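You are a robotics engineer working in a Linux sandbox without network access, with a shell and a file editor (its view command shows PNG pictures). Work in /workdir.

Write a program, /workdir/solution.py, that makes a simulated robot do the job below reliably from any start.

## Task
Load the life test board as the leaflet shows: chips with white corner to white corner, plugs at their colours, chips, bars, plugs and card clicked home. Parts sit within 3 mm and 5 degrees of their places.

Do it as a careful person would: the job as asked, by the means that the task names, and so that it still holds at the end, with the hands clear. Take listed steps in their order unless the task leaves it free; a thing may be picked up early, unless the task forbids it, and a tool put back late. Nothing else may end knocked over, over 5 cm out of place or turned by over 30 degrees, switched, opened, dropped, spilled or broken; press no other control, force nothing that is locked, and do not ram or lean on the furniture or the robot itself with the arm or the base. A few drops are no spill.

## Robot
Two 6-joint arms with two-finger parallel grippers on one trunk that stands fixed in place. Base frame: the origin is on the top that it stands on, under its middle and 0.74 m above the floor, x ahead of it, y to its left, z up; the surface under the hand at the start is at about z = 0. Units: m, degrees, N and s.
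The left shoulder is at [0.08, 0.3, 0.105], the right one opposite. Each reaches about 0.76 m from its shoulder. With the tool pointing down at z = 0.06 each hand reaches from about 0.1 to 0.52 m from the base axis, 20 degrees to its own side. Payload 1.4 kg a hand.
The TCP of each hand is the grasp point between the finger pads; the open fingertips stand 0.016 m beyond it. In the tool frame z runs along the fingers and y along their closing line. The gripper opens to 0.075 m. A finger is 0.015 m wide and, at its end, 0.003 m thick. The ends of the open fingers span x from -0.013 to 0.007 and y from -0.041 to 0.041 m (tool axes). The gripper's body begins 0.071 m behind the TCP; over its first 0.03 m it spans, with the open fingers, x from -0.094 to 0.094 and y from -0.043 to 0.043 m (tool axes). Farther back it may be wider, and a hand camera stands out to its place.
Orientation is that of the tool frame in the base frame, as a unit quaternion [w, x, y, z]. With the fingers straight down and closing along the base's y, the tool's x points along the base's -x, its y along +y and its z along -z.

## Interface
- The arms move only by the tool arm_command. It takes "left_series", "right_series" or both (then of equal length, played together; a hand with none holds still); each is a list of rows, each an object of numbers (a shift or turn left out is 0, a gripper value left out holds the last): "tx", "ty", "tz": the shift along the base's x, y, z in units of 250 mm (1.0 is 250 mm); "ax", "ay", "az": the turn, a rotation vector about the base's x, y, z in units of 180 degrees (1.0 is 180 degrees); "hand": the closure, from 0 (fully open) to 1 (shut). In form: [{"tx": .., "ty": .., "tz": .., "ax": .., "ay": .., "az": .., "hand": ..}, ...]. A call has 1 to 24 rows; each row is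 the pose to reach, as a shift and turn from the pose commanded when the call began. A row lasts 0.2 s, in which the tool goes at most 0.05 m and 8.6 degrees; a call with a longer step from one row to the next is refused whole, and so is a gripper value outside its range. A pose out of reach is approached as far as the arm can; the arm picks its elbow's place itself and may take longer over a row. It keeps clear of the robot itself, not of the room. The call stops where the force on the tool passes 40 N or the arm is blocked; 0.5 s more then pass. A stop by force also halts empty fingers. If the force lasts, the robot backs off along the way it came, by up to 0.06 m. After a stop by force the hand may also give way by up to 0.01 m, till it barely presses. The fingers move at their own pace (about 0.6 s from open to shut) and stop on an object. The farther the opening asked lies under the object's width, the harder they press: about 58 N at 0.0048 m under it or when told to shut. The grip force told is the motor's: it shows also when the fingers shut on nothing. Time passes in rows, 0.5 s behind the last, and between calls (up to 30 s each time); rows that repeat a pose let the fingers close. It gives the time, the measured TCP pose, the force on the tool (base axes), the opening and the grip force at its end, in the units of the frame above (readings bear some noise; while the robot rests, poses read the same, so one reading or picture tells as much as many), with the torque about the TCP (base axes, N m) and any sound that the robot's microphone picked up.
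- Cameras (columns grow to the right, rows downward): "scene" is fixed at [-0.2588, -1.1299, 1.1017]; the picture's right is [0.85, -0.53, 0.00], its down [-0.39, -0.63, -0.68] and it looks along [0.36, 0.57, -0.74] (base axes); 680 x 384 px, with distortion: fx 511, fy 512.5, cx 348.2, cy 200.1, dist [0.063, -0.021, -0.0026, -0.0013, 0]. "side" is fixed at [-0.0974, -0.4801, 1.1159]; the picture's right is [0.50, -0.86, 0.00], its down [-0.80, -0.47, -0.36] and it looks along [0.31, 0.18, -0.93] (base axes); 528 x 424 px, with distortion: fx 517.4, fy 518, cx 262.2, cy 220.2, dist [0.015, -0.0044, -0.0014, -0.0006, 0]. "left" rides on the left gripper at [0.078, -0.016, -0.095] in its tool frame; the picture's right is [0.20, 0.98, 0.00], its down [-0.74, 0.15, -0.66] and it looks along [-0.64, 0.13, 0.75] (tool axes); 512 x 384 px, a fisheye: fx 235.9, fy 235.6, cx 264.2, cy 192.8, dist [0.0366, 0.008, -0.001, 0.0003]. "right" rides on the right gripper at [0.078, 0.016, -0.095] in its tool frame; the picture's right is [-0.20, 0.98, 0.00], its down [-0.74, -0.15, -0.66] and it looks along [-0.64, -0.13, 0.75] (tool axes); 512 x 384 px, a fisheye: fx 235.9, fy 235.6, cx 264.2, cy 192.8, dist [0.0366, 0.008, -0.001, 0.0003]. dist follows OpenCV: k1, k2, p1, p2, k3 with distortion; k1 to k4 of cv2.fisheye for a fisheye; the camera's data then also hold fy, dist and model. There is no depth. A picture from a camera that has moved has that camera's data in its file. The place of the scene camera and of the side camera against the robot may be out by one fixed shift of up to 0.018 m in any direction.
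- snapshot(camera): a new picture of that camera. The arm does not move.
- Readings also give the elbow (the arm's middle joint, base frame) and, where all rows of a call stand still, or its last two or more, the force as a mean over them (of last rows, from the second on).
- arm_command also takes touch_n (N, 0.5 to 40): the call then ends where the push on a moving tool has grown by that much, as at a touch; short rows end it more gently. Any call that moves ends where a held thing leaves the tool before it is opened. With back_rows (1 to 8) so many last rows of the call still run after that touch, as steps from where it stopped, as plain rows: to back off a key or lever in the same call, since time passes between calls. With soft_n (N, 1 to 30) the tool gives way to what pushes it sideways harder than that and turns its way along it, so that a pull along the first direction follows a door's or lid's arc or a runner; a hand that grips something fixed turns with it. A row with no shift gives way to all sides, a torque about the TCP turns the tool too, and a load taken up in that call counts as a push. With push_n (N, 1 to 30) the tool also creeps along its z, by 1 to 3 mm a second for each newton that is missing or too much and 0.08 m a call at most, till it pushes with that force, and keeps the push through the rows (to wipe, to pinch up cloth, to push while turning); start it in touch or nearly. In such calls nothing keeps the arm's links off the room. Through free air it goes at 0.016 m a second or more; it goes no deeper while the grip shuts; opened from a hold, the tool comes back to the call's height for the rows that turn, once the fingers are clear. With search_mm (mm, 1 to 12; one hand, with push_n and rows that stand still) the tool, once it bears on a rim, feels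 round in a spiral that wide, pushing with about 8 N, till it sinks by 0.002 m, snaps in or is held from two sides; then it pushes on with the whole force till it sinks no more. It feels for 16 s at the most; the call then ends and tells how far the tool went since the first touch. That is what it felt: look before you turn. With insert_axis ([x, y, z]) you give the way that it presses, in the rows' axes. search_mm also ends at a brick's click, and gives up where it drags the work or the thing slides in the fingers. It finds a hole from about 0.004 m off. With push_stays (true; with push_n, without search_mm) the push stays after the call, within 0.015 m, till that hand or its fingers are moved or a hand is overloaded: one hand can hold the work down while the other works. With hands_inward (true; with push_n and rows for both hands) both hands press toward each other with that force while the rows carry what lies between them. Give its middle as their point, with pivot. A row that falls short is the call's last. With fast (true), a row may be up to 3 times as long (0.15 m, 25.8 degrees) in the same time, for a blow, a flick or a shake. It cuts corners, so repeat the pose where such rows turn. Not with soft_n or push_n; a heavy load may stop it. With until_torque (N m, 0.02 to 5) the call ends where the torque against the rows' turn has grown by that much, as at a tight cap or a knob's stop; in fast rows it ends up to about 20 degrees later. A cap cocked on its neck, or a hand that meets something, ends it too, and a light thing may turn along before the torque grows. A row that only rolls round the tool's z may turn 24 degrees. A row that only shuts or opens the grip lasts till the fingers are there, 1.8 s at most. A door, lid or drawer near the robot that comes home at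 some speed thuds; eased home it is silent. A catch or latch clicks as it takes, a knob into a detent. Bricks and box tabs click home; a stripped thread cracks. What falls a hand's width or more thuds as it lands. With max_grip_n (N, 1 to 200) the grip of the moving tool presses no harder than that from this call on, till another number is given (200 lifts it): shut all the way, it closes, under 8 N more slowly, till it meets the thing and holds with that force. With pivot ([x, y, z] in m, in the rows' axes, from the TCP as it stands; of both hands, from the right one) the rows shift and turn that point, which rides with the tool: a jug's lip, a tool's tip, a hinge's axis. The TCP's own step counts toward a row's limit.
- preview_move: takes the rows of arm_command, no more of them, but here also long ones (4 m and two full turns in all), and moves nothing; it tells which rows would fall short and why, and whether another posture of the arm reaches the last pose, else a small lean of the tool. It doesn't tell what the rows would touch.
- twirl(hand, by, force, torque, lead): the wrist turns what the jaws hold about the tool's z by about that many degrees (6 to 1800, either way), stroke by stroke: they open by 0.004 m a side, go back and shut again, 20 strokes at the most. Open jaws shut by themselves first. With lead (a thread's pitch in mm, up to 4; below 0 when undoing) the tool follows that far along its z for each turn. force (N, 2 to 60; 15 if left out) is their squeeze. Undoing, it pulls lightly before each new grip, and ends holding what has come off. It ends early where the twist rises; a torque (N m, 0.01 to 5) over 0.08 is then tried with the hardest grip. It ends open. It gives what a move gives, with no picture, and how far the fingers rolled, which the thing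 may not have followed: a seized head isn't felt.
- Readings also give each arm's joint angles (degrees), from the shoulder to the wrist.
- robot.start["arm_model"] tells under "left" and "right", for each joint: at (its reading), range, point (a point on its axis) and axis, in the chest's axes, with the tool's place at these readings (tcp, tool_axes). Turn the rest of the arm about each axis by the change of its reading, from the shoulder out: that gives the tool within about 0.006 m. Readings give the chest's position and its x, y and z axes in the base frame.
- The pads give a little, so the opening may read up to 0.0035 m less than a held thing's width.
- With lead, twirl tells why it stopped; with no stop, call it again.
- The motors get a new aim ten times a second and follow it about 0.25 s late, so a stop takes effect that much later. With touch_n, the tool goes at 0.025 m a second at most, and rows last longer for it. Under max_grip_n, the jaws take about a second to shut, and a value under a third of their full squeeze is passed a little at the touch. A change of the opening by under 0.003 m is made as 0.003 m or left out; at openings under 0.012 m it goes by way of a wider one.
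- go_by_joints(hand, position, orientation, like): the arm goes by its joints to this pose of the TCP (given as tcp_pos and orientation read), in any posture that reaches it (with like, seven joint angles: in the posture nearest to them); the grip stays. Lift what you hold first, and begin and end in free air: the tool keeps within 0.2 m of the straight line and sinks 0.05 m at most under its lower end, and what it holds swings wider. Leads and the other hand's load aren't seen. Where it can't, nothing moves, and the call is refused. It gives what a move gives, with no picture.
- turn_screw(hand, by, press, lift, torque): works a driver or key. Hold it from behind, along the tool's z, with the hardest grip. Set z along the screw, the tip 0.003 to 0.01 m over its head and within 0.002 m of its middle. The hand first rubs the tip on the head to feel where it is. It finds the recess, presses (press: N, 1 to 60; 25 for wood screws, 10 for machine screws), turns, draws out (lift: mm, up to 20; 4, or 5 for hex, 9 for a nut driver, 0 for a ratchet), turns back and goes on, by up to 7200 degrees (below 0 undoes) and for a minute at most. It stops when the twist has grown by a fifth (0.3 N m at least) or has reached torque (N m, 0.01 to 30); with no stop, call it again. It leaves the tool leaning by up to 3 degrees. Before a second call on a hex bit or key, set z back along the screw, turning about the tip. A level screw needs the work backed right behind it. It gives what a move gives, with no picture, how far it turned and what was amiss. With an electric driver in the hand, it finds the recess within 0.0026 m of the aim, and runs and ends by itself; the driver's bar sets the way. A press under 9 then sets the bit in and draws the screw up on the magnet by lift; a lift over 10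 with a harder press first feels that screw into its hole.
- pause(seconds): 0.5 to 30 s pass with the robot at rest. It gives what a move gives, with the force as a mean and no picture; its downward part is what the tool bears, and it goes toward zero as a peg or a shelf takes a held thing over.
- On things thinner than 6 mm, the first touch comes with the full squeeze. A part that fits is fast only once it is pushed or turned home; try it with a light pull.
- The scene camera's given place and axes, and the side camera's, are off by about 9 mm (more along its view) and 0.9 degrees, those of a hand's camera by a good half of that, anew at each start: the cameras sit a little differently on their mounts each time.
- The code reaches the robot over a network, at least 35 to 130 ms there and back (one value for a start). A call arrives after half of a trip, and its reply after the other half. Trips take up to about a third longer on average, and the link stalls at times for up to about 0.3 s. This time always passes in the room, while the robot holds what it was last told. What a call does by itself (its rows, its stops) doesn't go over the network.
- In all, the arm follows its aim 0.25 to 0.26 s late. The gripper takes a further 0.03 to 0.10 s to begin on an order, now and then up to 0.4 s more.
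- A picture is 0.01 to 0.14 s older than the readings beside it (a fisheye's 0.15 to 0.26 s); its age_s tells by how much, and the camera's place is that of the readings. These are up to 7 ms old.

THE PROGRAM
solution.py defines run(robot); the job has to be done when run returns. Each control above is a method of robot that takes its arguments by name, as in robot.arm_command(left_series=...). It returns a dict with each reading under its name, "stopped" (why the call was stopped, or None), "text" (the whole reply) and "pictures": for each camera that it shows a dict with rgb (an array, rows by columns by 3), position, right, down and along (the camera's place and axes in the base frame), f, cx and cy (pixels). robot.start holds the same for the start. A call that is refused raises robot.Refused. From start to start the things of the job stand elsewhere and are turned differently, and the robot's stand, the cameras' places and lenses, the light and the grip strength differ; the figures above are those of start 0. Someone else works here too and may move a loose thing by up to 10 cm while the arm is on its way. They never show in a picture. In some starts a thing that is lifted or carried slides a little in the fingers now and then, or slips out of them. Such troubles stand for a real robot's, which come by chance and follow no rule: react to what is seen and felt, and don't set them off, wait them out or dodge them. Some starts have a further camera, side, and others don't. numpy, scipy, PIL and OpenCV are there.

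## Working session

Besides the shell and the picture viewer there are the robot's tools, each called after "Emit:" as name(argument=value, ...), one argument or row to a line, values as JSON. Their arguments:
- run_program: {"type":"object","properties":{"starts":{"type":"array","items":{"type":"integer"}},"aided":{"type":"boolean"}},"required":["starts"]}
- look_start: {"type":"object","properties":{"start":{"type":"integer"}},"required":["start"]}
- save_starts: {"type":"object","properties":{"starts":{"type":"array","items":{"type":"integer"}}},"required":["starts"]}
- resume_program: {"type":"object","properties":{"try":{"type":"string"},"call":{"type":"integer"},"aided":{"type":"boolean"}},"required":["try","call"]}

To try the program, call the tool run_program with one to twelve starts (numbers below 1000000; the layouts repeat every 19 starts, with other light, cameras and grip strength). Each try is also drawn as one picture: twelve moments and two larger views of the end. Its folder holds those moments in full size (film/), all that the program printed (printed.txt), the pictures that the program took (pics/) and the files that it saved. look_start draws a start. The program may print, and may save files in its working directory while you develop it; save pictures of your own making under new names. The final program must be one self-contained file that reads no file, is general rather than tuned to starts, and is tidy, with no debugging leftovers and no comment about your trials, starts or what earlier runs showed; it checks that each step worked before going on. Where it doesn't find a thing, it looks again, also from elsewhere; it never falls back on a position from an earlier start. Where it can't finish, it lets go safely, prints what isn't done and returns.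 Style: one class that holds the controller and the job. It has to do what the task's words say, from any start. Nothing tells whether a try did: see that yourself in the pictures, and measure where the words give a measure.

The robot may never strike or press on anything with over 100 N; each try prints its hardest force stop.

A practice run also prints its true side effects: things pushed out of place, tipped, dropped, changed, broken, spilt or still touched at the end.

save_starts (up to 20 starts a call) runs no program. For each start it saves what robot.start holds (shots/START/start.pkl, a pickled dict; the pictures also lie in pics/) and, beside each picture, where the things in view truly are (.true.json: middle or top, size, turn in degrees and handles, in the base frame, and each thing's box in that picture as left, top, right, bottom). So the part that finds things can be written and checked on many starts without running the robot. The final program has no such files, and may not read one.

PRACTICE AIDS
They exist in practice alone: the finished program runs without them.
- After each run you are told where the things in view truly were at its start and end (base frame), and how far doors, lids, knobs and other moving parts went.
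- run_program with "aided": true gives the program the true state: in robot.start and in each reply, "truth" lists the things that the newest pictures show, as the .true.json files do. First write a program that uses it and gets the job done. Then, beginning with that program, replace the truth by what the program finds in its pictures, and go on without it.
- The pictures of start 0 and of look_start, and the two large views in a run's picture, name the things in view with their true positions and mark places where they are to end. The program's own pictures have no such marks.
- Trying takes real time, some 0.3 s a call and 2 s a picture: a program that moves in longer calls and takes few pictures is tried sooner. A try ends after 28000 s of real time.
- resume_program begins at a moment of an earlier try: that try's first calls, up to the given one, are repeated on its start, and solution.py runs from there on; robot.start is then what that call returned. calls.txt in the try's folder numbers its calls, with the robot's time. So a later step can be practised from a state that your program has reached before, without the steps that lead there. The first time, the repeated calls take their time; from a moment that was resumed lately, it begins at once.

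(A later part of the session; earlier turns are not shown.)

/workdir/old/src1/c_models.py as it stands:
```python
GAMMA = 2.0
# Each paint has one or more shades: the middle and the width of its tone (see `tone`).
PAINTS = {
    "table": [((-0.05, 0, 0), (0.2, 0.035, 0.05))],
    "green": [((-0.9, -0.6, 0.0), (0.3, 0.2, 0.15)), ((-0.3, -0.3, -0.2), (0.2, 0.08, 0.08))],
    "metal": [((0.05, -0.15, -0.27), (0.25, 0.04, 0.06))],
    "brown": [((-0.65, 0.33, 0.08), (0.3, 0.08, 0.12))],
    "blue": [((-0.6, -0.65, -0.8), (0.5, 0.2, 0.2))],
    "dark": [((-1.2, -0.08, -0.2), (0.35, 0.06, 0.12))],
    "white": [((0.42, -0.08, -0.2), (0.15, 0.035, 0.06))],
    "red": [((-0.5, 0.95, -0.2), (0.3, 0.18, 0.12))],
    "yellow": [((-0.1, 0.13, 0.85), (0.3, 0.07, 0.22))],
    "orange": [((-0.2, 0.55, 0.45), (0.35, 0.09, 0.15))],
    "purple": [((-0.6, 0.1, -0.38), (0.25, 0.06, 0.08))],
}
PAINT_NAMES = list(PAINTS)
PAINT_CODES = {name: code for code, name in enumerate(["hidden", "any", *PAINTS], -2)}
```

```bash
cd /workdir && ls && wc -l src/*.py && cat mk.sh && cat src/a_geom.py src/b_solid.py
```

```text
__pycache__
bak
dev
mk.sh
mont.py
old
pics
pre.py
runs
shots
solution.py
src
start0
tmp
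truth.py
   88 src/a_geom.py
   96 src/b_solid.py
  121 src/c_models.py
  211 src/d_vision.py
  124 src/e_search.py
   95 src/f_arm.py
  144 src/g_map.py
  126 src/m_control.py
  168 src/n_see.py
   71 src/o_plan.py
  206 src/p_job.py
    2 src/z_run.py
 1452 total
#!/bin/bash
# mk.sh [dev file]: builds solution.py
cd /workdir; cat src/[a-y]_*.py > solution.py
if [ -n "$1" ]; then cat "$1" >> solution.py; else cat src/z_*.py >> solution.py; fi
python -m py_compile solution.py
"""Loads the life test board: chips, heat sinks, clamp bars, load plugs and the pattern card.

Every part and the board have a shape model whose edges are fitted to the hand cameras' pictures. A part is
picked, regripped on the table if need be, lined up with its seat in the picture, felt in and pressed home.
Poses are 4 x 4 matrices in metres, angles are degrees, and shapes are given in millimetres.
"""
import re
from functools import lru_cache
from types import SimpleNamespace as Record

import cv2
import numpy as np
from scipy.optimize import least_squares, linear_sum_assignment
from scipy.sparse.csgraph import dijkstra
from scipy.spatial import ConvexHull
from scipy.spatial.transform import Rotation

MM = 0.001
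DEG = np.pi / 180


# ---------------------------------------------------------------- poses, singly or in stacks

def pose(rotation=np.eye(3), position=(0, 0, 0)):
    m = np.zeros(np.broadcast_shapes(np.shape(rotation)[:-2], np.shape(position)[:-1]) + (4, 4))
    m[..., :3, :3], m[..., :3, 3], m[..., 3, 3] = rotation, position, 1
    return m


def shift(x=0.0, y=0.0, z=0.0):
    return pose(position=np.stack(np.broadcast_arrays(x, y, z), -1))


def turn(axis, degrees):
    i, j = {"x": (1, 2), "y": (2, 0), "z": (0, 1)}[axis]
    angle = np.asarray(degrees) * DEG
    m = np.tile(np.eye(4), angle.shape + (1, 1))
    m[..., i, i] = m[..., j, j] = np.cos(angle)
    m[..., j, i], m[..., i, j] = np.sin(angle), -np.sin(angle)
    return m


def inverse(m):
    back = np.swapaxes(m[..., :3, :3], -1, -2)
    return pose(back, -(back @ m[..., :3, 3:])[..., 0])


def apply(m, points):
    """Points moved by a pose, or by each pose of a stack."""
    moved = np.asarray(points) @ np.swapaxes(m[..., :3, :3], -1, -2)
    return moved + (m[..., None, :3, 3] if np.ndim(points) > 1 else m[..., :3, 3])


def unit(v):
    return v / (np.linalg.norm(v, axis=-1, keepdims=True) + 1e-12)


def from_twist(twist):
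    """A pose from a shift and a rotation vector."""
    twist = np.array(twist, float)
    return pose(Rotation.from_rotvec(twist[..., 3:]).as_matrix(), twist[..., :3])


def to_twist(m):
    return np.concatenate([m[..., :3, 3], Rotation.from_matrix(m[..., :3, :3]).as_rotvec()], -1)


def between(first, second, shares):
    """Poses on the straight way from the first to the second."""
    return first @ from_twist(np.multiply.outer(shares, to_twist(inverse(first) @ second)))


def apart(first, second):
    """The distance and the angle between two poses."""
    twist = to_twist(inverse(first) @ second)
    return np.linalg.norm(twist[..., :3], axis=-1), np.linalg.norm(twist[..., 3:], axis=-1) / DEG


def spread(millimetres, degrees):
    """Standard deviations of a twist."""
    return np.r_[np.broadcast_to(millimetres, 3) * MM, np.broadcast_to(degrees, 3) * DEG]


def combinations(*ranges):
    """One array for each range, which together run through all their combinations."""
    return [values.ravel() for values in np.meshgrid(*ranges, indexing="ij")]


# ---------------------------------------------------------------- shapes made of convex solids

def loft(first, second, paint):
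    """The solid between two outlines with as many corners each."""
    first, second = np.array(first) * MM, np.array(second) * MM
    corners = np.r_[first, second]
    edges = list(zip(second, np.roll(second, -1, 0)))
    if np.abs(second - first).max() > 0.2 * MM:
        edges += list(zip(first, np.roll(first, -1, 0))) + list(zip(first, second))
    rim = np.vstack([np.linspace(a, b, 5) for a, b in edges])
    return Record(planes=np.unique(ConvexHull(corners).equations.round(8), axis=0), paint=paint, corners=corners,
                  edges=edges, rim=rim)


def prism(outline, bottom, top, paint):
    return loft(*([(x, y, z) for x, y in outline] for z in (bottom, top)), paint)


def box(x, y, width, depth, bottom, top, paint):
    outline = np.array([[-1, -1], [1, -1], [1, 1], [-1, 1]]) * (width / 2, depth / 2) + (x, y)
    return prism(outline, bottom, top, paint)


def disc(x, y, diameter, bottom, top, paint, sides=8):
    angles = (np.arange(sides) + 0.5) * 2 * np.pi / sides
    radius = diameter / (1 + np.cos(np.pi / sides))
    return prism(np.c_[x + radius * np.cos(angles), y + radius * np.sin(angles)], bottom, top, paint)


def corner_mark(x, y, size, height):
    return prism([[x, y], [x + size, y], [x, y + size]], height, height + 0.05, "white")


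def walls(x, y, outer, inner, bottom, top, paint):
    """Four walls round a pocket."""
    thick = (np.array(outer) - inner) / 2
    away = (np.array(outer) + inner) / 4
    return [solid for s in (-1, 1) for solid in (
        box(x + s * away[0], y, thick[0], inner[1], bottom, top, paint),
        box(x, y + s * away[1], outer[0], thick[1], bottom, top, paint))]


def shape(solids, spacing):
    """Solids joined for ray casting, with points every `spacing` millimetres along their edges."""
    points, tangents, owners = [np.zeros((0, 3))], [np.zeros((0, 3))], []
    for index, solid in enumerate(solids):
        for a, b in solid.edges if solid.paint != "hidden" else ():
            count = max(1, int(np.linalg.norm(b - a) / MM / spacing + 0.37))
            points.append(a + np.outer((np.arange(count) + 0.5) / count, b - a))
            tangents.append(np.tile(unit(b - a), (count, 1)))
            owners += [index] * count
    centres = np.array([(s.corners.min(0) + s.corners.max(0)) / 2 for s in solids])
    corners = np.vstack([s.corners for s in solids])
    return Record(solids=solids, points=np.vstack(points), tangents=np.vstack(tangents), owners=np.array(owners),
                  centres=centres, corners=corners, middle=(corners.min(0) + corners.max(0)) / 2,
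                  radii=np.array([np.linalg.norm(s.corners - c, axis=1).max() for s, c in zip(solids, centres)]))


def skin(solids, spacing):
    """Points about `spacing` millimetres apart over the faces of solids."""
    points = []
    for solid in solids:
        for a, b, c in solid.corners[ConvexHull(solid.corners).simplices]:
            count = int(max(np.linalg.norm(e) for e in (a - b, b - c, c - a)) / MM / spacing * 2) + 1
            u, v = (k / count for k in combinations(range(count + 1), range(count + 1)))
            points.append((a + np.outer(u, b - a) + np.outer(v, c - a))[u + v < 1.001])
    corners = np.vstack([solid.corners for solid in solids])
    points = np.vstack(points)
    first = np.unique(np.round(points / MM / spacing), axis=0, return_index=True)[1]
    return np.r_[np.unique(corners, axis=0), points[first]]


def cast(scene, rays):
    """What rays from the camera meet first. `scene` lists (shape, pose in the camera's frame)."""
    count = len(rays)
    hit = Record(depth=np.full(count, np.inf), item=np.full(count, -1), solid=np.full(count, -1),
                 paint=np.full(count, -1), normal=np.zeros((count, 3)))
    for item, (body, place) in enumerate(scene):
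        origin, local = -place[:3, 3] @ place[:3, :3], rays @ place[:3, :3]
        towards = body.centres - origin
        near = (towards ** 2).sum(1) - np.maximum(local @ towards.T, 0) ** 2 < body.radii ** 2
        for index in np.flatnonzero(near.any(0)):
            solid, chosen = body.solids[index], np.flatnonzero(near[:, index])
            slope = local[chosen] @ solid.planes[:, :3].T
            slope[np.abs(slope) < 1e-12] = 1e-12
            reach = -(solid.planes[:, :3] @ origin + solid.planes[:, 3]) / slope
            entering = np.where(slope < 0, reach, -np.inf)
            depth = entering.max(1)
            met = (depth > 0) & (depth < np.where(slope > 0, reach, np.inf).min(1)) & (depth < hit.depth[chosen])
            chosen = chosen[met]
            hit.depth[chosen], hit.item[chosen], hit.solid[chosen] = depth[met], item, index
            hit.paint[chosen] = PAINT_CODES[solid.paint]
            hit.normal[chosen] = solid.planes[entering[met].argmax(1), :3] @ place[:3, :3].T
    return hit
```

```bash
cd /workdir && cat src/c_models.py
```

```text
# ---------------------------------------------------------------- what the things look like

GAMMA = 2.0
# Each paint's tones (see `tone`) lie near a line from its lit to its shaded look. The last triple is the line's width.
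PAINTS = {
    "table": [(0.05, 0, 0), (-0.5, 0, 0.02), (0.1, 0.022, 0.04)],
    "green": [(-0.25, -0.28, -0.15), (-0.85, -0.6, 0.15), (-1.7, -0.5, 0.3), (0.15, 0.09, 0.08)],
    "metal": [(0.06, -0.12, -0.28), (-0.8, -0.03, -0.04), (0.1, 0.022, 0.035)],
    "brown": [(-0.5, 0.2, 0.09), (-1.55, 0.15, 0.4), (0.1, 0.055, 0.07)],
    "blue": [(-0.38, -0.58, -0.82), (-1.3, -0.6, -0.62), (0.15, 0.13, 0.11)],
    "dark": [(-0.92, -0.08, -0.18), (-1.9, -0.1, 0.13), (0.12, 0.05, 0.07)],
    "white": [(0.42, -0.09, -0.23), (-0.3, -0.045, -0.13), (0.09, 0.018, 0.035)],
    "red": [(-0.47, 0.9, -0.11), (-1.35, 0.8, 0.22), (0.12, 0.1, 0.07)],
    "yellow": [(-0.08, 0.1, 0.85), (-0.95, 0.17, 1.2), (0.12, 0.035, 0.18)],
    "orange": [(-0.22, 0.51, 0.5), (-1.15, 0.58, 0.9), (0.1, 0.055, 0.13)],
    "purple": [(-0.33, 0.07, -0.31), (-1.2, 0.05, -0.15), (0.1, 0.035, 0.06)],
    "paper": [(0.1, -0.07, -0.17), (-0.3, -0.05, -0.12), (0.1, 0.022, 0.04)],
}
PAINT_CODES = {name: code for code, name in enumerate(["hidden", "any", *PAINTS], -2)}

PCB = 17.6                      # the circuit board's face over the table
STATIONS = (-80, 0, 80)         # along the board
SOCKET_Y, PLUG_Y, LABEL_Y, SLOT_X, POST_Y, POST_TOP = 16, -51, -66, 134, 35, PCB + 55


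def board_shape():
    solids = [box(0, 0, 318, 158, 0, PCB - 1.8, "metal"), box(0, 0, 308, 148, PCB - 1.8, PCB, "green")]
    for x in STATIONS:
        solids += walls(x, SOCKET_Y, (51.6, 51.6), (35.2, 35.2), PCB, PCB + 9, "brown")
        solids += walls(x, PLUG_Y, (27.6, 15.8), (21.2, 9.2), PCB, PCB + 8, "dark")
        solids += [box(x, SOCKET_Y, 35.2, 35.2, PCB, PCB + 4.5, "brown"),
                   corner_mark(x - 25.8, SOCKET_Y - 25.8, 9.7, PCB + 9), corner_mark(x - 34, SOCKET_Y - 34, 15, PCB),
                   box(x, LABEL_Y, 30, 8, PCB, PCB + 0.05, "any")]
        solids += [disc(x, SOCKET_Y + y, 5.5, PCB, POST_TOP, "hidden") for y in (-POST_Y, POST_Y)]
    return shape(solids + walls(SLOT_X, SOCKET_Y, (13.6, 79.6), (3.2, 61.2), PCB, PCB + 10, "blue"), 3)


def finger_solids(sign, opening):
    """One finger in the tool's frame. Each section: z, back edge, gap, thickness at the front and at the back."""
    sections = [(16, -5.2, 0, 3, 3), (-11.2, -28.5, 0.6, 7.6, 4), (-49.3, -63, 3.4, 23.4, 8), (-60, -90, 3.4, 23.4, 8)]
    rings = [[(x, sign * (opening / 2 + y), z) for x, y in ((7.1, gap), (7.1, front), (edge, back), (edge, gap))]
             for z, edge, gap, front, back in sections]
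    return [loft(upper, lower, paint) for lower, upper, paint in zip(rings, rings[1:], ("dark", "dark", "hidden"))]


@lru_cache(maxsize=None)
def hand_shape(opening):
    """The gripper as its own camera sees it, at an opening in millimetres."""
    return shape(finger_solids(1, opening) + finger_solids(-1, opening) + [box(-42, 0, 100, 130, -130, -60, "hidden")], 2)


def grips(frame, width, depths, slides=(0,), tilt=56):
    """Poses of the tool that close along a frame's y, with the fingertips one of `depths` beyond its origin."""
    back, pitch, depth, slide = combinations((0, 180), [p for p in np.arange(-16, 17) * 6.9 if abs(p) < tilt], depths, slides)
    tools = frame @ shift(slide * MM) @ turn("z", back) @ turn("y", 180 - pitch) @ shift(-MM, 0, (depth - 16) * MM)
    return tools, np.full(len(tools), width), 0.15 * (max(depths) - depth) + np.abs(slide) / 30


def across(height):
    return shift(z=height * MM) @ turn("z", 90)


def part_kind(name, paint, solids, rests, seats, ways_to_grip, mouth, clicks, entry=0):
    """A kind of part: the paint it is known by, the ways it rests, its seats on the board and the ways to grip it.

    Its guides take it `mouth` over its seat, and the fingers let it go down but for `entry`.
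    """
    tools, widths, prices = (np.concatenate(values) for values in zip(*ways_to_grip))
    return Record(name=name, paint=paint, shape=shape(solids, 1.5), skin=np.float32(skin(solids, 8)), rests=rests,
                  seats=[shift(x * MM, y * MM, (PCB + z) * MM) for x, y, z in seats], mouth=mouth * MM, clicks=clicks, entry=entry * MM,
                  count=1 if "plug" in name else len(seats),
                  twins=turn("z", [0] if name == "chip" else [0, 180]), grips=tools, widths=widths, prices=prices)


def resting(lift, axis="x", degrees=0, middle=0):
    """A part's pose on a flat top: turned about a point `middle` over its foot, which comes to lie at `lift`."""
    return shift(z=lift * MM) @ turn(axis, degrees) @ shift(z=-middle * MM)


def post_holes(diameter, height):
    return [disc(0, y, diameter, height, height + 0.05, "any", 12) for y in (-POST_Y, POST_Y)]


def plug_kind(colour):
    return part_kind(colour + " plug", colour, [box(0, 0, 20, 8, 0, 8, "dark"), box(0, 0, 26, 14, 8, 28, colour)],
                     [resting(7, "x", 90, 18), resting(0), resting(4)], [(x, PLUG_Y, 0) for x in STATIONS],
                     [grips(across(21), 26, (0.5, 4, 8), tilt=112), grips(shift(z=21 * MM), 14, (0.5, 4, 8)),
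                      *(grips(shift(z=14 * MM) @ turn("x", side), 28, (4,)) for side in (-90, 90))], mouth=8, clicks=1)


BOARD = board_shape()
LEAFLET = shape([loft(*([(x, y + dy, z) for x, dy in ((-210, 0), (210, 0), (210, 3), (-210, 3))]
                        for y, z in ((-96, 0), (93, 265))), "paper")], 6)
CHIP = part_kind("chip", "yellow", [box(0, 0, 34, 34, 0, 4.5, "hidden"), box(0, 0, 40, 40, 4.5, 8, "purple"),
                                    box(0, 0, 24, 24, 8, 9, "yellow"), corner_mark(-20, -20, 10.3, 8)],
                 [resting(12), resting(0)], [(x, SOCKET_Y, 4.5) for x in STATIONS],
                 [grips(frame, 40, (2.5,), tilt=42) for frame in (across(6), shift(z=6 * MM))], mouth=4.5, clicks=1, entry=2.5)
SINK = part_kind("heat sink", "blue", [box(0, 0, 44, 86, 0, 5, "blue"), *post_holes(6.8, 5),
                                       *(box(x, 0, 2, 52, 5, 26, "blue") for x in range(-21, 22, 6))],
                 [resting(0)], [(x, SOCKET_Y, 13.5) for x in STATIONS],
                 [grips(across(16), 44, (8, -3), (0, -14, 14))], mouth=41.5, clicks=0)
BAR = part_kind("clamp bar", "orange", [box(0, 0, 16, 86, 0, 11, "orange"), *post_holes(6.6, 11)],
                [resting(0)], [(x, SOCKET_Y, 39.5) for x in STATIONS],
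                [grips(across(7), 16, (4, 1.5), (0, -14, 14, -26, 26))], mouth=15.5, clicks=2)
PLUGS = [plug_kind(colour) for colour in ("white", "yellow", "red")]
CARD = part_kind("pattern card", "white", [box(0, 0, 2, 60, 0, 42, "green"), box(0, 0, 12, 44, 42, 56, "white"),
                                           box(0, 0, 6, 40, 18, 34, "dark")],
                 [resting(4)], [(SLOT_X, SOCKET_Y, 0)], [grips(across(50), 12, (7,))], mouth=10, clicks=1)
KINDS = [CHIP, SINK, BAR, *PLUGS, CARD]


def middle_of(part):
    return apply(part.place, part.kind.shape.middle)


def foot_height(kind, offset):
    """How high the highest corner of a part's foot stands over its seat."""
    corners = kind.shape.corners
    return apply(offset, corners[corners[:, 2] == 0])[:, 2].max()
```

```bash
cd /workdir && cat src/m_control.py src/p_job.py
```

```text
# ---------------------------------------------------------------- the controller and the job

REGRIP_PRICE = 4


class Trouble(Exception):
    """A step did not work as it should."""


class BoardLoader:
    def __init__(self, robot):
        self.robot, self.reading = robot, robot.start
        self.arms = [Record(side=side, terms=USUAL_TERMS.copy(), mount=None, aim=None, bias=np.zeros(6), held=None,
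                            parking=None, friction=JOINT_FRICTION)
                     for side in SHOULDERS]
        for arm in self.arms:
            arm.first = self.motors(arm)
        self.board = self.leaflet = None
        self.sightings, self.parts, self.labels = [], [], np.zeros((3, 3))
        self.clicks = self.setbacks = 0
        self.chance = np.random.default_rng(0)
        self.ground = np.zeros(MAP_SIZE, np.int8)

    # ------------------------------------------------------------ readings and commands

    def read_tool(self, arm):
        w, x, y, z = self.reading[arm.side + "_orientation"]
        return pose(Rotation.from_quat([x, y, z, w]).as_matrix(), self.reading[arm.side + "_tcp_pos"])

    def motors(self, arm):
        """The joint readings, sharpened by the finer reading of the tool's position."""
        tool = self.read_tool(arm)
        angles = np.delete(self.reading[arm.side + "_joint angles"], 2)
        if arm.side == "left":
            angles = angles * (-1, 1, 1, 1, -1, -1) + (0, 0, 0, 0, 180, 0)
        angles = (2 * angles + angles_for(arm.side, tool)[0]) / 3
        slope = jacobian(arm.side, angles)[:3]
        gap = tool[:3, 3] - tool_at(arm.side, angles)[:3, 3]
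        return angles + slope.T @ np.linalg.solve(slope @ slope.T + np.eye(3) * (3 * MM) ** 2, gap)

    def tool(self, arm):
        return true_tool(arm, self.motors(arm))

    def opening(self, arm):
        return self.reading[arm.side + "_width"] / MM

    def send(self, arm, aims, opening=None, stride=0.035):
        """Runs the motors' aim through the given joint angles, at most `stride` in a row."""
        steps = []
        for before, after in zip([arm.aim, *aims], aims):
            fine = tool_at(arm.side, np.linspace(before, after, 9))
            lengths, turns = apart(fine[:-1], fine[1:])
            count = int(8 * max(lengths.max() / stride, turns.max() / 7.5)) + 1
            steps += list(np.linspace(before, after, count + 1)[1:])
        grip = {} if opening is None else {"hand": float(np.clip(1 - opening / 75, 0, 1))}
        for first in range(0, len(steps), 24):
            batch, start = np.array(steps[first:first + 24]), tool_at(arm.side, arm.aim)
            tools = tool_at(arm.side, batch)
            moves = np.c_[(tools[:, :3, 3] - start[:3, 3]) / 0.25,
                          Rotation.from_matrix(tools[:, :3, :3] @ start[:3, :3].T).as_rotvec() / np.pi]
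            rows = [dict(zip(("tx", "ty", "tz", "ax", "ay", "az"), move), **grip) for move in moves.tolist()]
            self.reading, arm.aim = self.robot.arm_command(**{arm.side + "_series": rows}), batch[-1]
            self.clicks += len(re.findall("snap|click", self.reading.get("heard", "")))
            short = re.search(rf"out of reach[^(]*\b{len(rows)} \(", self.reading["text"])
            reason = self.reading["stopped"] or short and "a pose is out of reach"
            if reason:
                self.reset_aim(arm)
                raise Trouble(reason)

    def reset_aim(self, arm):
        """Makes the commanded pose known, where the arm stands."""
        arm.aim = self.motors(arm) + arm.bias
        tool = tool_at(arm.side, arm.aim)
        x, y, z, w = Rotation.from_matrix(tool[:3, :3]).as_quat().tolist()
        self.reading = self.robot.go_by_joints(hand=arm.side, position=tool[:3, 3].tolist(), orientation=[w, x, y, z])

    def set_fingers(self, arm, opening):
        self.send(arm, [arm.aim], opening)

    # ------------------------------------------------------------ moving

    def glide(self, arm, goal, step=0.008, free=True):
        """Goes straight to a pose of the tool, allowing for the joints' friction and sag. In `free` air it learns both."""
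        here, before = self.tool(arm), self.motors(arm)
        distance, angle = apart(here, goal)
        count = int(max(distance / step, angle / 3)) + 1
        motors = motors_for(arm, between(here, goal, np.arange(1, count + 1) / count))[0]
        ways = np.clip((motors - before) / 0.12, -1, 1)
        self.send(arm, motors + arm.bias + arm.friction * ways)
        if free:
            miss = np.clip(motors[-1] - self.motors(arm), -0.6, 0.6)
            arm.bias = arm.bias + 0.5 * miss
            arm.friction = np.clip(arm.friction + 0.12 * miss * ways[-1], 0.05, 0.9)

    def lower(self, arm, goal, *heights):
        """Comes down over a pose in stages, of which each one makes up for the miss of the last."""
        for height in heights:
            self.glide(arm, shift(z=height * MM) @ goal)

    def rise(self, arm, height=0.035):
        goals = shift(z=height * np.array([1, 0.7, 0.4, 0.2])) @ self.tool(arm)
        self.glide(arm, goals[np.argmax(motors_for(arm, goals)[1] > 0.5)], free=False)

    def travel(self, arm, goal, opening=None):
        """Goes round whatever stands in the way to a posture."""
        reach = finger_skin(round(max(self.opening(arm), opening or 0)))
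        if arm.held:
            reach = np.r_[reach, apply(inverse(arm.held.grip), arm.held.kind.skin)]
        path = route(arm, self.motors(arm), goal, reach, self.maps(arm, arm.held, parked=False))
        if path is None:
            raise Trouble("no clear way")
        self.send(arm, path + arm.bias, opening)

    def go_to(self, arm, tool, opening=None):
        """Parks the other arm and travels to a pose of the tool."""
        other = self.arms[arm is self.arms[0]]
        if np.abs(self.motors(other) - other.parking).max() > 5:
            self.travel(other, other.parking)
        self.travel(arm, motors_for(arm, tool)[0], opening)

    def push(self, arm, tool, point, force):
        """Bears down with a force through a point, without letting the soft joints tilt the tool."""
        motors = motors_for(arm, tool)[0]
        torques = -force * jacobian(arm.side, motors, shift(*apply(inverse(tool), point)))[2] / DEG
        self.send(arm, [motors + arm.bias + torques / JOINT_STIFFNESS], stride=0.004)

    # ------------------------------------------------------------ handling

    def refind(self, view, part):
        """Corrects a loose part's place by a close picture, and gives how far that moved its farthest corner."""
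        back, kind, middle = inverse(view.place), part.kind, shift(*middle_of(part))
        places = places_round(middle, 0.008, 10) @ inverse(middle) @ part.place
        spots = surface_spots(view, kind.shape, back @ part.place, view.blockers, 300)
        fits = [fit_resting(view, kind, places[paint_evidence(view, spots, back @ places).argmax()], (7, 5, 4, 3, 2, 2, 1.5))]
        fits[0].score += 0.03
        fits += [find_part(view, kind, blob, kind.rests) for blob in blobs(view, kind)
                 if not part.seen_close and np.linalg.norm(blob.spot - middle[:3, 3]) < 0.03]
        found = max(filter(None, fits), key=lambda found: found.score)
        if found.score < DOUBTFUL:
            self.parts = [other for other in self.parts if other is not part]
            self.take_stock([view], kind)
            raise Trouble("the part isn't where it was")
        moves = np.linalg.norm(apply(found.place @ kind.twins, kind.skin) - apply(part.place, kind.skin), axis=-1).max(1)
        part.place, part.score, part.seen_close = found.place @ kind.twins[moves.argmin()], found.score, True
        return moves.min()

    def fit_held(self, view, others=()):
        """Measures how the part lies in the fingers."""
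        arm, part = view.arm, view.arm.held
        closing = np.abs(part.grip[:3, 1]) > 0.7
        sigma = spread(np.where(closing, 0.5, 2), np.where(closing, 5, 1))
        place, prior = inverse(part.grip @ arm.mount), inverse(part.first_grip @ arm.mount)
        found = fit(view, part.kind.shape, place, sigma, others, prior=prior)
        if found.matched < 0.55:
            x, z, angle = combinations(*[np.linspace(-1, 1, 7)] * 3)
            places = inverse(part.grip @ shift(0.012 * x, 0, 0.012 * z) @ turn("y", 24 * angle) @ arm.mount)
            scores = paint_evidence(view, surface_spots(view, part.kind.shape, place, view.blockers), places)
            fits = [fit(view, part.kind.shape, place, 2 * sigma, others) for place in places[np.argsort(-scores)[:5]]]
            slid = max(fits, key=lambda other: other.matched * other.count)
            if slid.matched * slid.count > 1.3 * found.matched * found.count:
                found, part.first_grip = slid, inverse(arm.mount @ slid.place)
        if found.matched < 0.3:
            raise Trouble("the part doesn't lie in the fingers as it should")
        part.grip = inverse(arm.mount @ found.place)

    def pick(self, part, move):
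        arm = move.arm
        self.go_to(arm, shift(z=0.035) @ part.place @ move.start, move.opening)
        view, part.seen_close = self.look(arm), False
        moved = self.refind(view, part)
        self.map_ground(view)
        if moved > 0.012 or np.isinf(work_costs(arm, (part.place @ move.start)[None], move.opening - 4, self.maps(arm, part), 0)):
            raise Trouble("the part needs another grip")
        self.lower(arm, part.place @ move.start, 26, 18)
        if self.refind(self.look(arm), part) > 0.006:
            raise Trouble("the part has moved")
        self.lower(arm, part.place @ move.start, 11, 5)
        self.glide(arm, part.place @ move.start, 0.005, free=False)
        arm.source = self.tool(arm)
        self.set_fingers(arm, 0)
        if not -5 < self.opening(arm) - move.width < 3:
            self.set_fingers(arm, move.opening)
            raise Trouble("the fingers didn't close on the part")
        offset = to_twist(inverse(part.place @ move.start) @ arm.source) * (1, 0, 1, 0, 1, 0)
        arm.held, part.width, part.failures = part, move.width, 0
        part.first_grip = part.grip = move.grip @ from_twist(offset)
        self.rise(arm)
        self.fit_held(self.look(arm))

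    def release(self, arm, gap):
        part, arm.held = arm.held, None
        part.place = self.tool(arm) @ inverse(part.grip)
        self.set_fingers(arm, part.width + gap)

    def put_down(self, arm, place):
        part = arm.held
        self.go_to(arm, shift(z=0.025) @ place @ part.grip)
        self.fit_held(self.look(arm))
        self.lower(arm, place @ part.grip, 14, 6)
        self.glide(arm, shift(z=-0.004) @ place @ part.grip, 0.003, free=False)
        self.release(arm, PICK_GAP)
        part.place = place
        self.rise(arm)

    def see_board(self, arm):
        """A new picture, and the board's pose in its camera's frame."""
        view = self.look(arm)
        for rough in (False, True):
            board = self.sight_board(view, rough)
            if board is not None:
                return view, inverse(view.place) @ board
        raise Trouble("the board isn't seen")

    def over_seat(self, arm, seat):
        """Where a picture shows the seat, and the held part's pose in the seat's frame."""
        view, board = self.see_board(arm)
        self.fit_held(view, [(BOARD, board)] + self.loaded(board))
        return view.place @ board @ seat, inverse(arm.held.grip @ arm.mount @ board @ seat)

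    def enter(self, arm, seat):
        """Lines the held part up with its seat and lets it into its guides, anew while it lands on their rim."""
        part, mouth = arm.held, arm.held.kind.mouth
        self.go_to(arm, shift(z=mouth + 0.022) @ self.board @ seat @ part.grip)
        goal = self.over_seat(arm, seat)[0]
        self.lower(arm, goal @ shift(z=mouth) @ part.grip, 15, 9)
        for _ in range(10):
            goal = self.over_seat(arm, seat)[0]
            self.lower(arm, goal @ shift(z=mouth) @ part.grip, 5, 2.5)
            self.glide(arm, goal @ shift(z=mouth - 0.005) @ part.grip, 0.002, free=False)
            goal, offset = self.over_seat(arm, seat)
            if foot_height(part.kind, offset) < mouth - 1.3 * MM:
                return goal
            self.glide(arm, goal @ shift(z=mouth + 0.009) @ part.grip, free=False)
        raise Trouble("the part doesn't enter its seat")

    def press(self, arm, point, clicks):
        """Pushes down through a point, harder and harder till so many clicks have been heard."""
        tool = self.tool(arm)
        for force in (10, 18, 25, 31, 36):
            if self.clicks < clicks:
                self.push(arm, tool, point, force)
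        self.push(arm, tool, point, 0)

    def insert(self, arm, seat):
        part, kind, self.clicks = arm.held, arm.held.kind, 0
        goal = self.enter(arm, seat)
        self.glide(arm, goal @ shift(z=-0.002) @ part.grip, 0.004, free=False)
        goal, offset = self.over_seat(arm, seat)
        if not kind.entry:
            self.press(arm, goal[:3, 3], kind.clicks)
            self.over_seat(arm, seat)
        self.release(arm, RELEASE_GAP)
        part.seat, part.place = seat, self.board @ seat
        self.rise(arm)
        if self.clicks < kind.clicks:
            self.press_home(arm, part)
        self.check_seated(arm, part)

    def check_seated(self, arm, part):
        """The pose in its seat's frame that a new picture shows a part in, and where it shows that seat."""
        view, board = self.see_board(arm)
        others = [(BOARD, board)] + [(other.kind.shape, board @ other.seat) for other in self.parts
                                     if other.seat is not None and other is not part]
        found = fit(view, part.kind.shape, board @ part.seat, spread((1, 1, 3), 3), others)
        return view.place @ board @ part.seat, inverse(board @ part.seat) @ found.place

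    def press_home(self, arm, part):
        """Presses a part that sits in its seat with the shut fingers."""
        top = shift(z=part.kind.skin[:, 2].max())
        yaw, pitch = combinations(np.arange(0, 360, 15), np.arange(-35, 36, 7))
        tips = top @ turn("z", yaw) @ turn("y", 180 - pitch) @ shift(-MM, 0, -0.016)
        costs = work_costs(arm, shift(z=0.006) @ part.place @ tips, 6, self.maps(arm))
        if np.isinf(costs.min()):
            raise Trouble("no way to press the part")
        tip = tips[costs.argmin()]
        self.go_to(arm, shift(z=0.03) @ part.place @ tip, 0)
        goal = self.check_seated(arm, part)[0]
        self.lower(arm, goal @ tip, 18, 8)
        self.glide(arm, goal @ tip, 0.003, free=False)
        self.press(arm, (goal @ top)[:3, 3], part.kind.clicks)
        self.rise(arm)

    # ------------------------------------------------------------ the job

    def holder(self):
        return next((arm for arm in self.arms if arm.held), None)

    def step(self, kind):
        """Picks a part of a kind up, or brings the held one to its seat or nearer to it."""
        arm = self.holder()
        for part in [arm.held] if arm else self.loose(kind):
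            move = self.plan(part)
            if np.isinf(move.price):
                continue
            if not arm:
                return self.pick(part, move)
            if move.seat is None:
                return self.put_down(arm, move.place)
            return self.insert(arm, move.seat)
        if arm:
            return self.put_down(arm, arm.source @ inverse(arm.held.grip))
        self.survey()
        self.setbacks += 1

    def recover(self):
        """Draws the hands up after trouble, and forgets a part that has left the fingers."""
        self.setbacks += 1
        for arm in self.arms:
            part = arm.held
            if part:
                part.failures += 1
                if self.opening(arm) < part.width - 6:
                    arm.held, self.parts = None, [other for other in self.parts if other is not part]
            if self.tool(arm)[2, 3] < 0.11:
                self.rise(arm, 0.025)

    def do_job(self):
        self.first_look()
        self.survey()
        for kind in KINDS:
            while self.free_seats(kind) and self.setbacks < 6:
                left = len(self.free_seats(kind))
                try:
                    self.step(kind)
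                except Trouble:
                    self.recover()
                self.setbacks *= len(self.free_seats(kind)) == left
            self.setbacks = 0
            if self.holder():
                break
```

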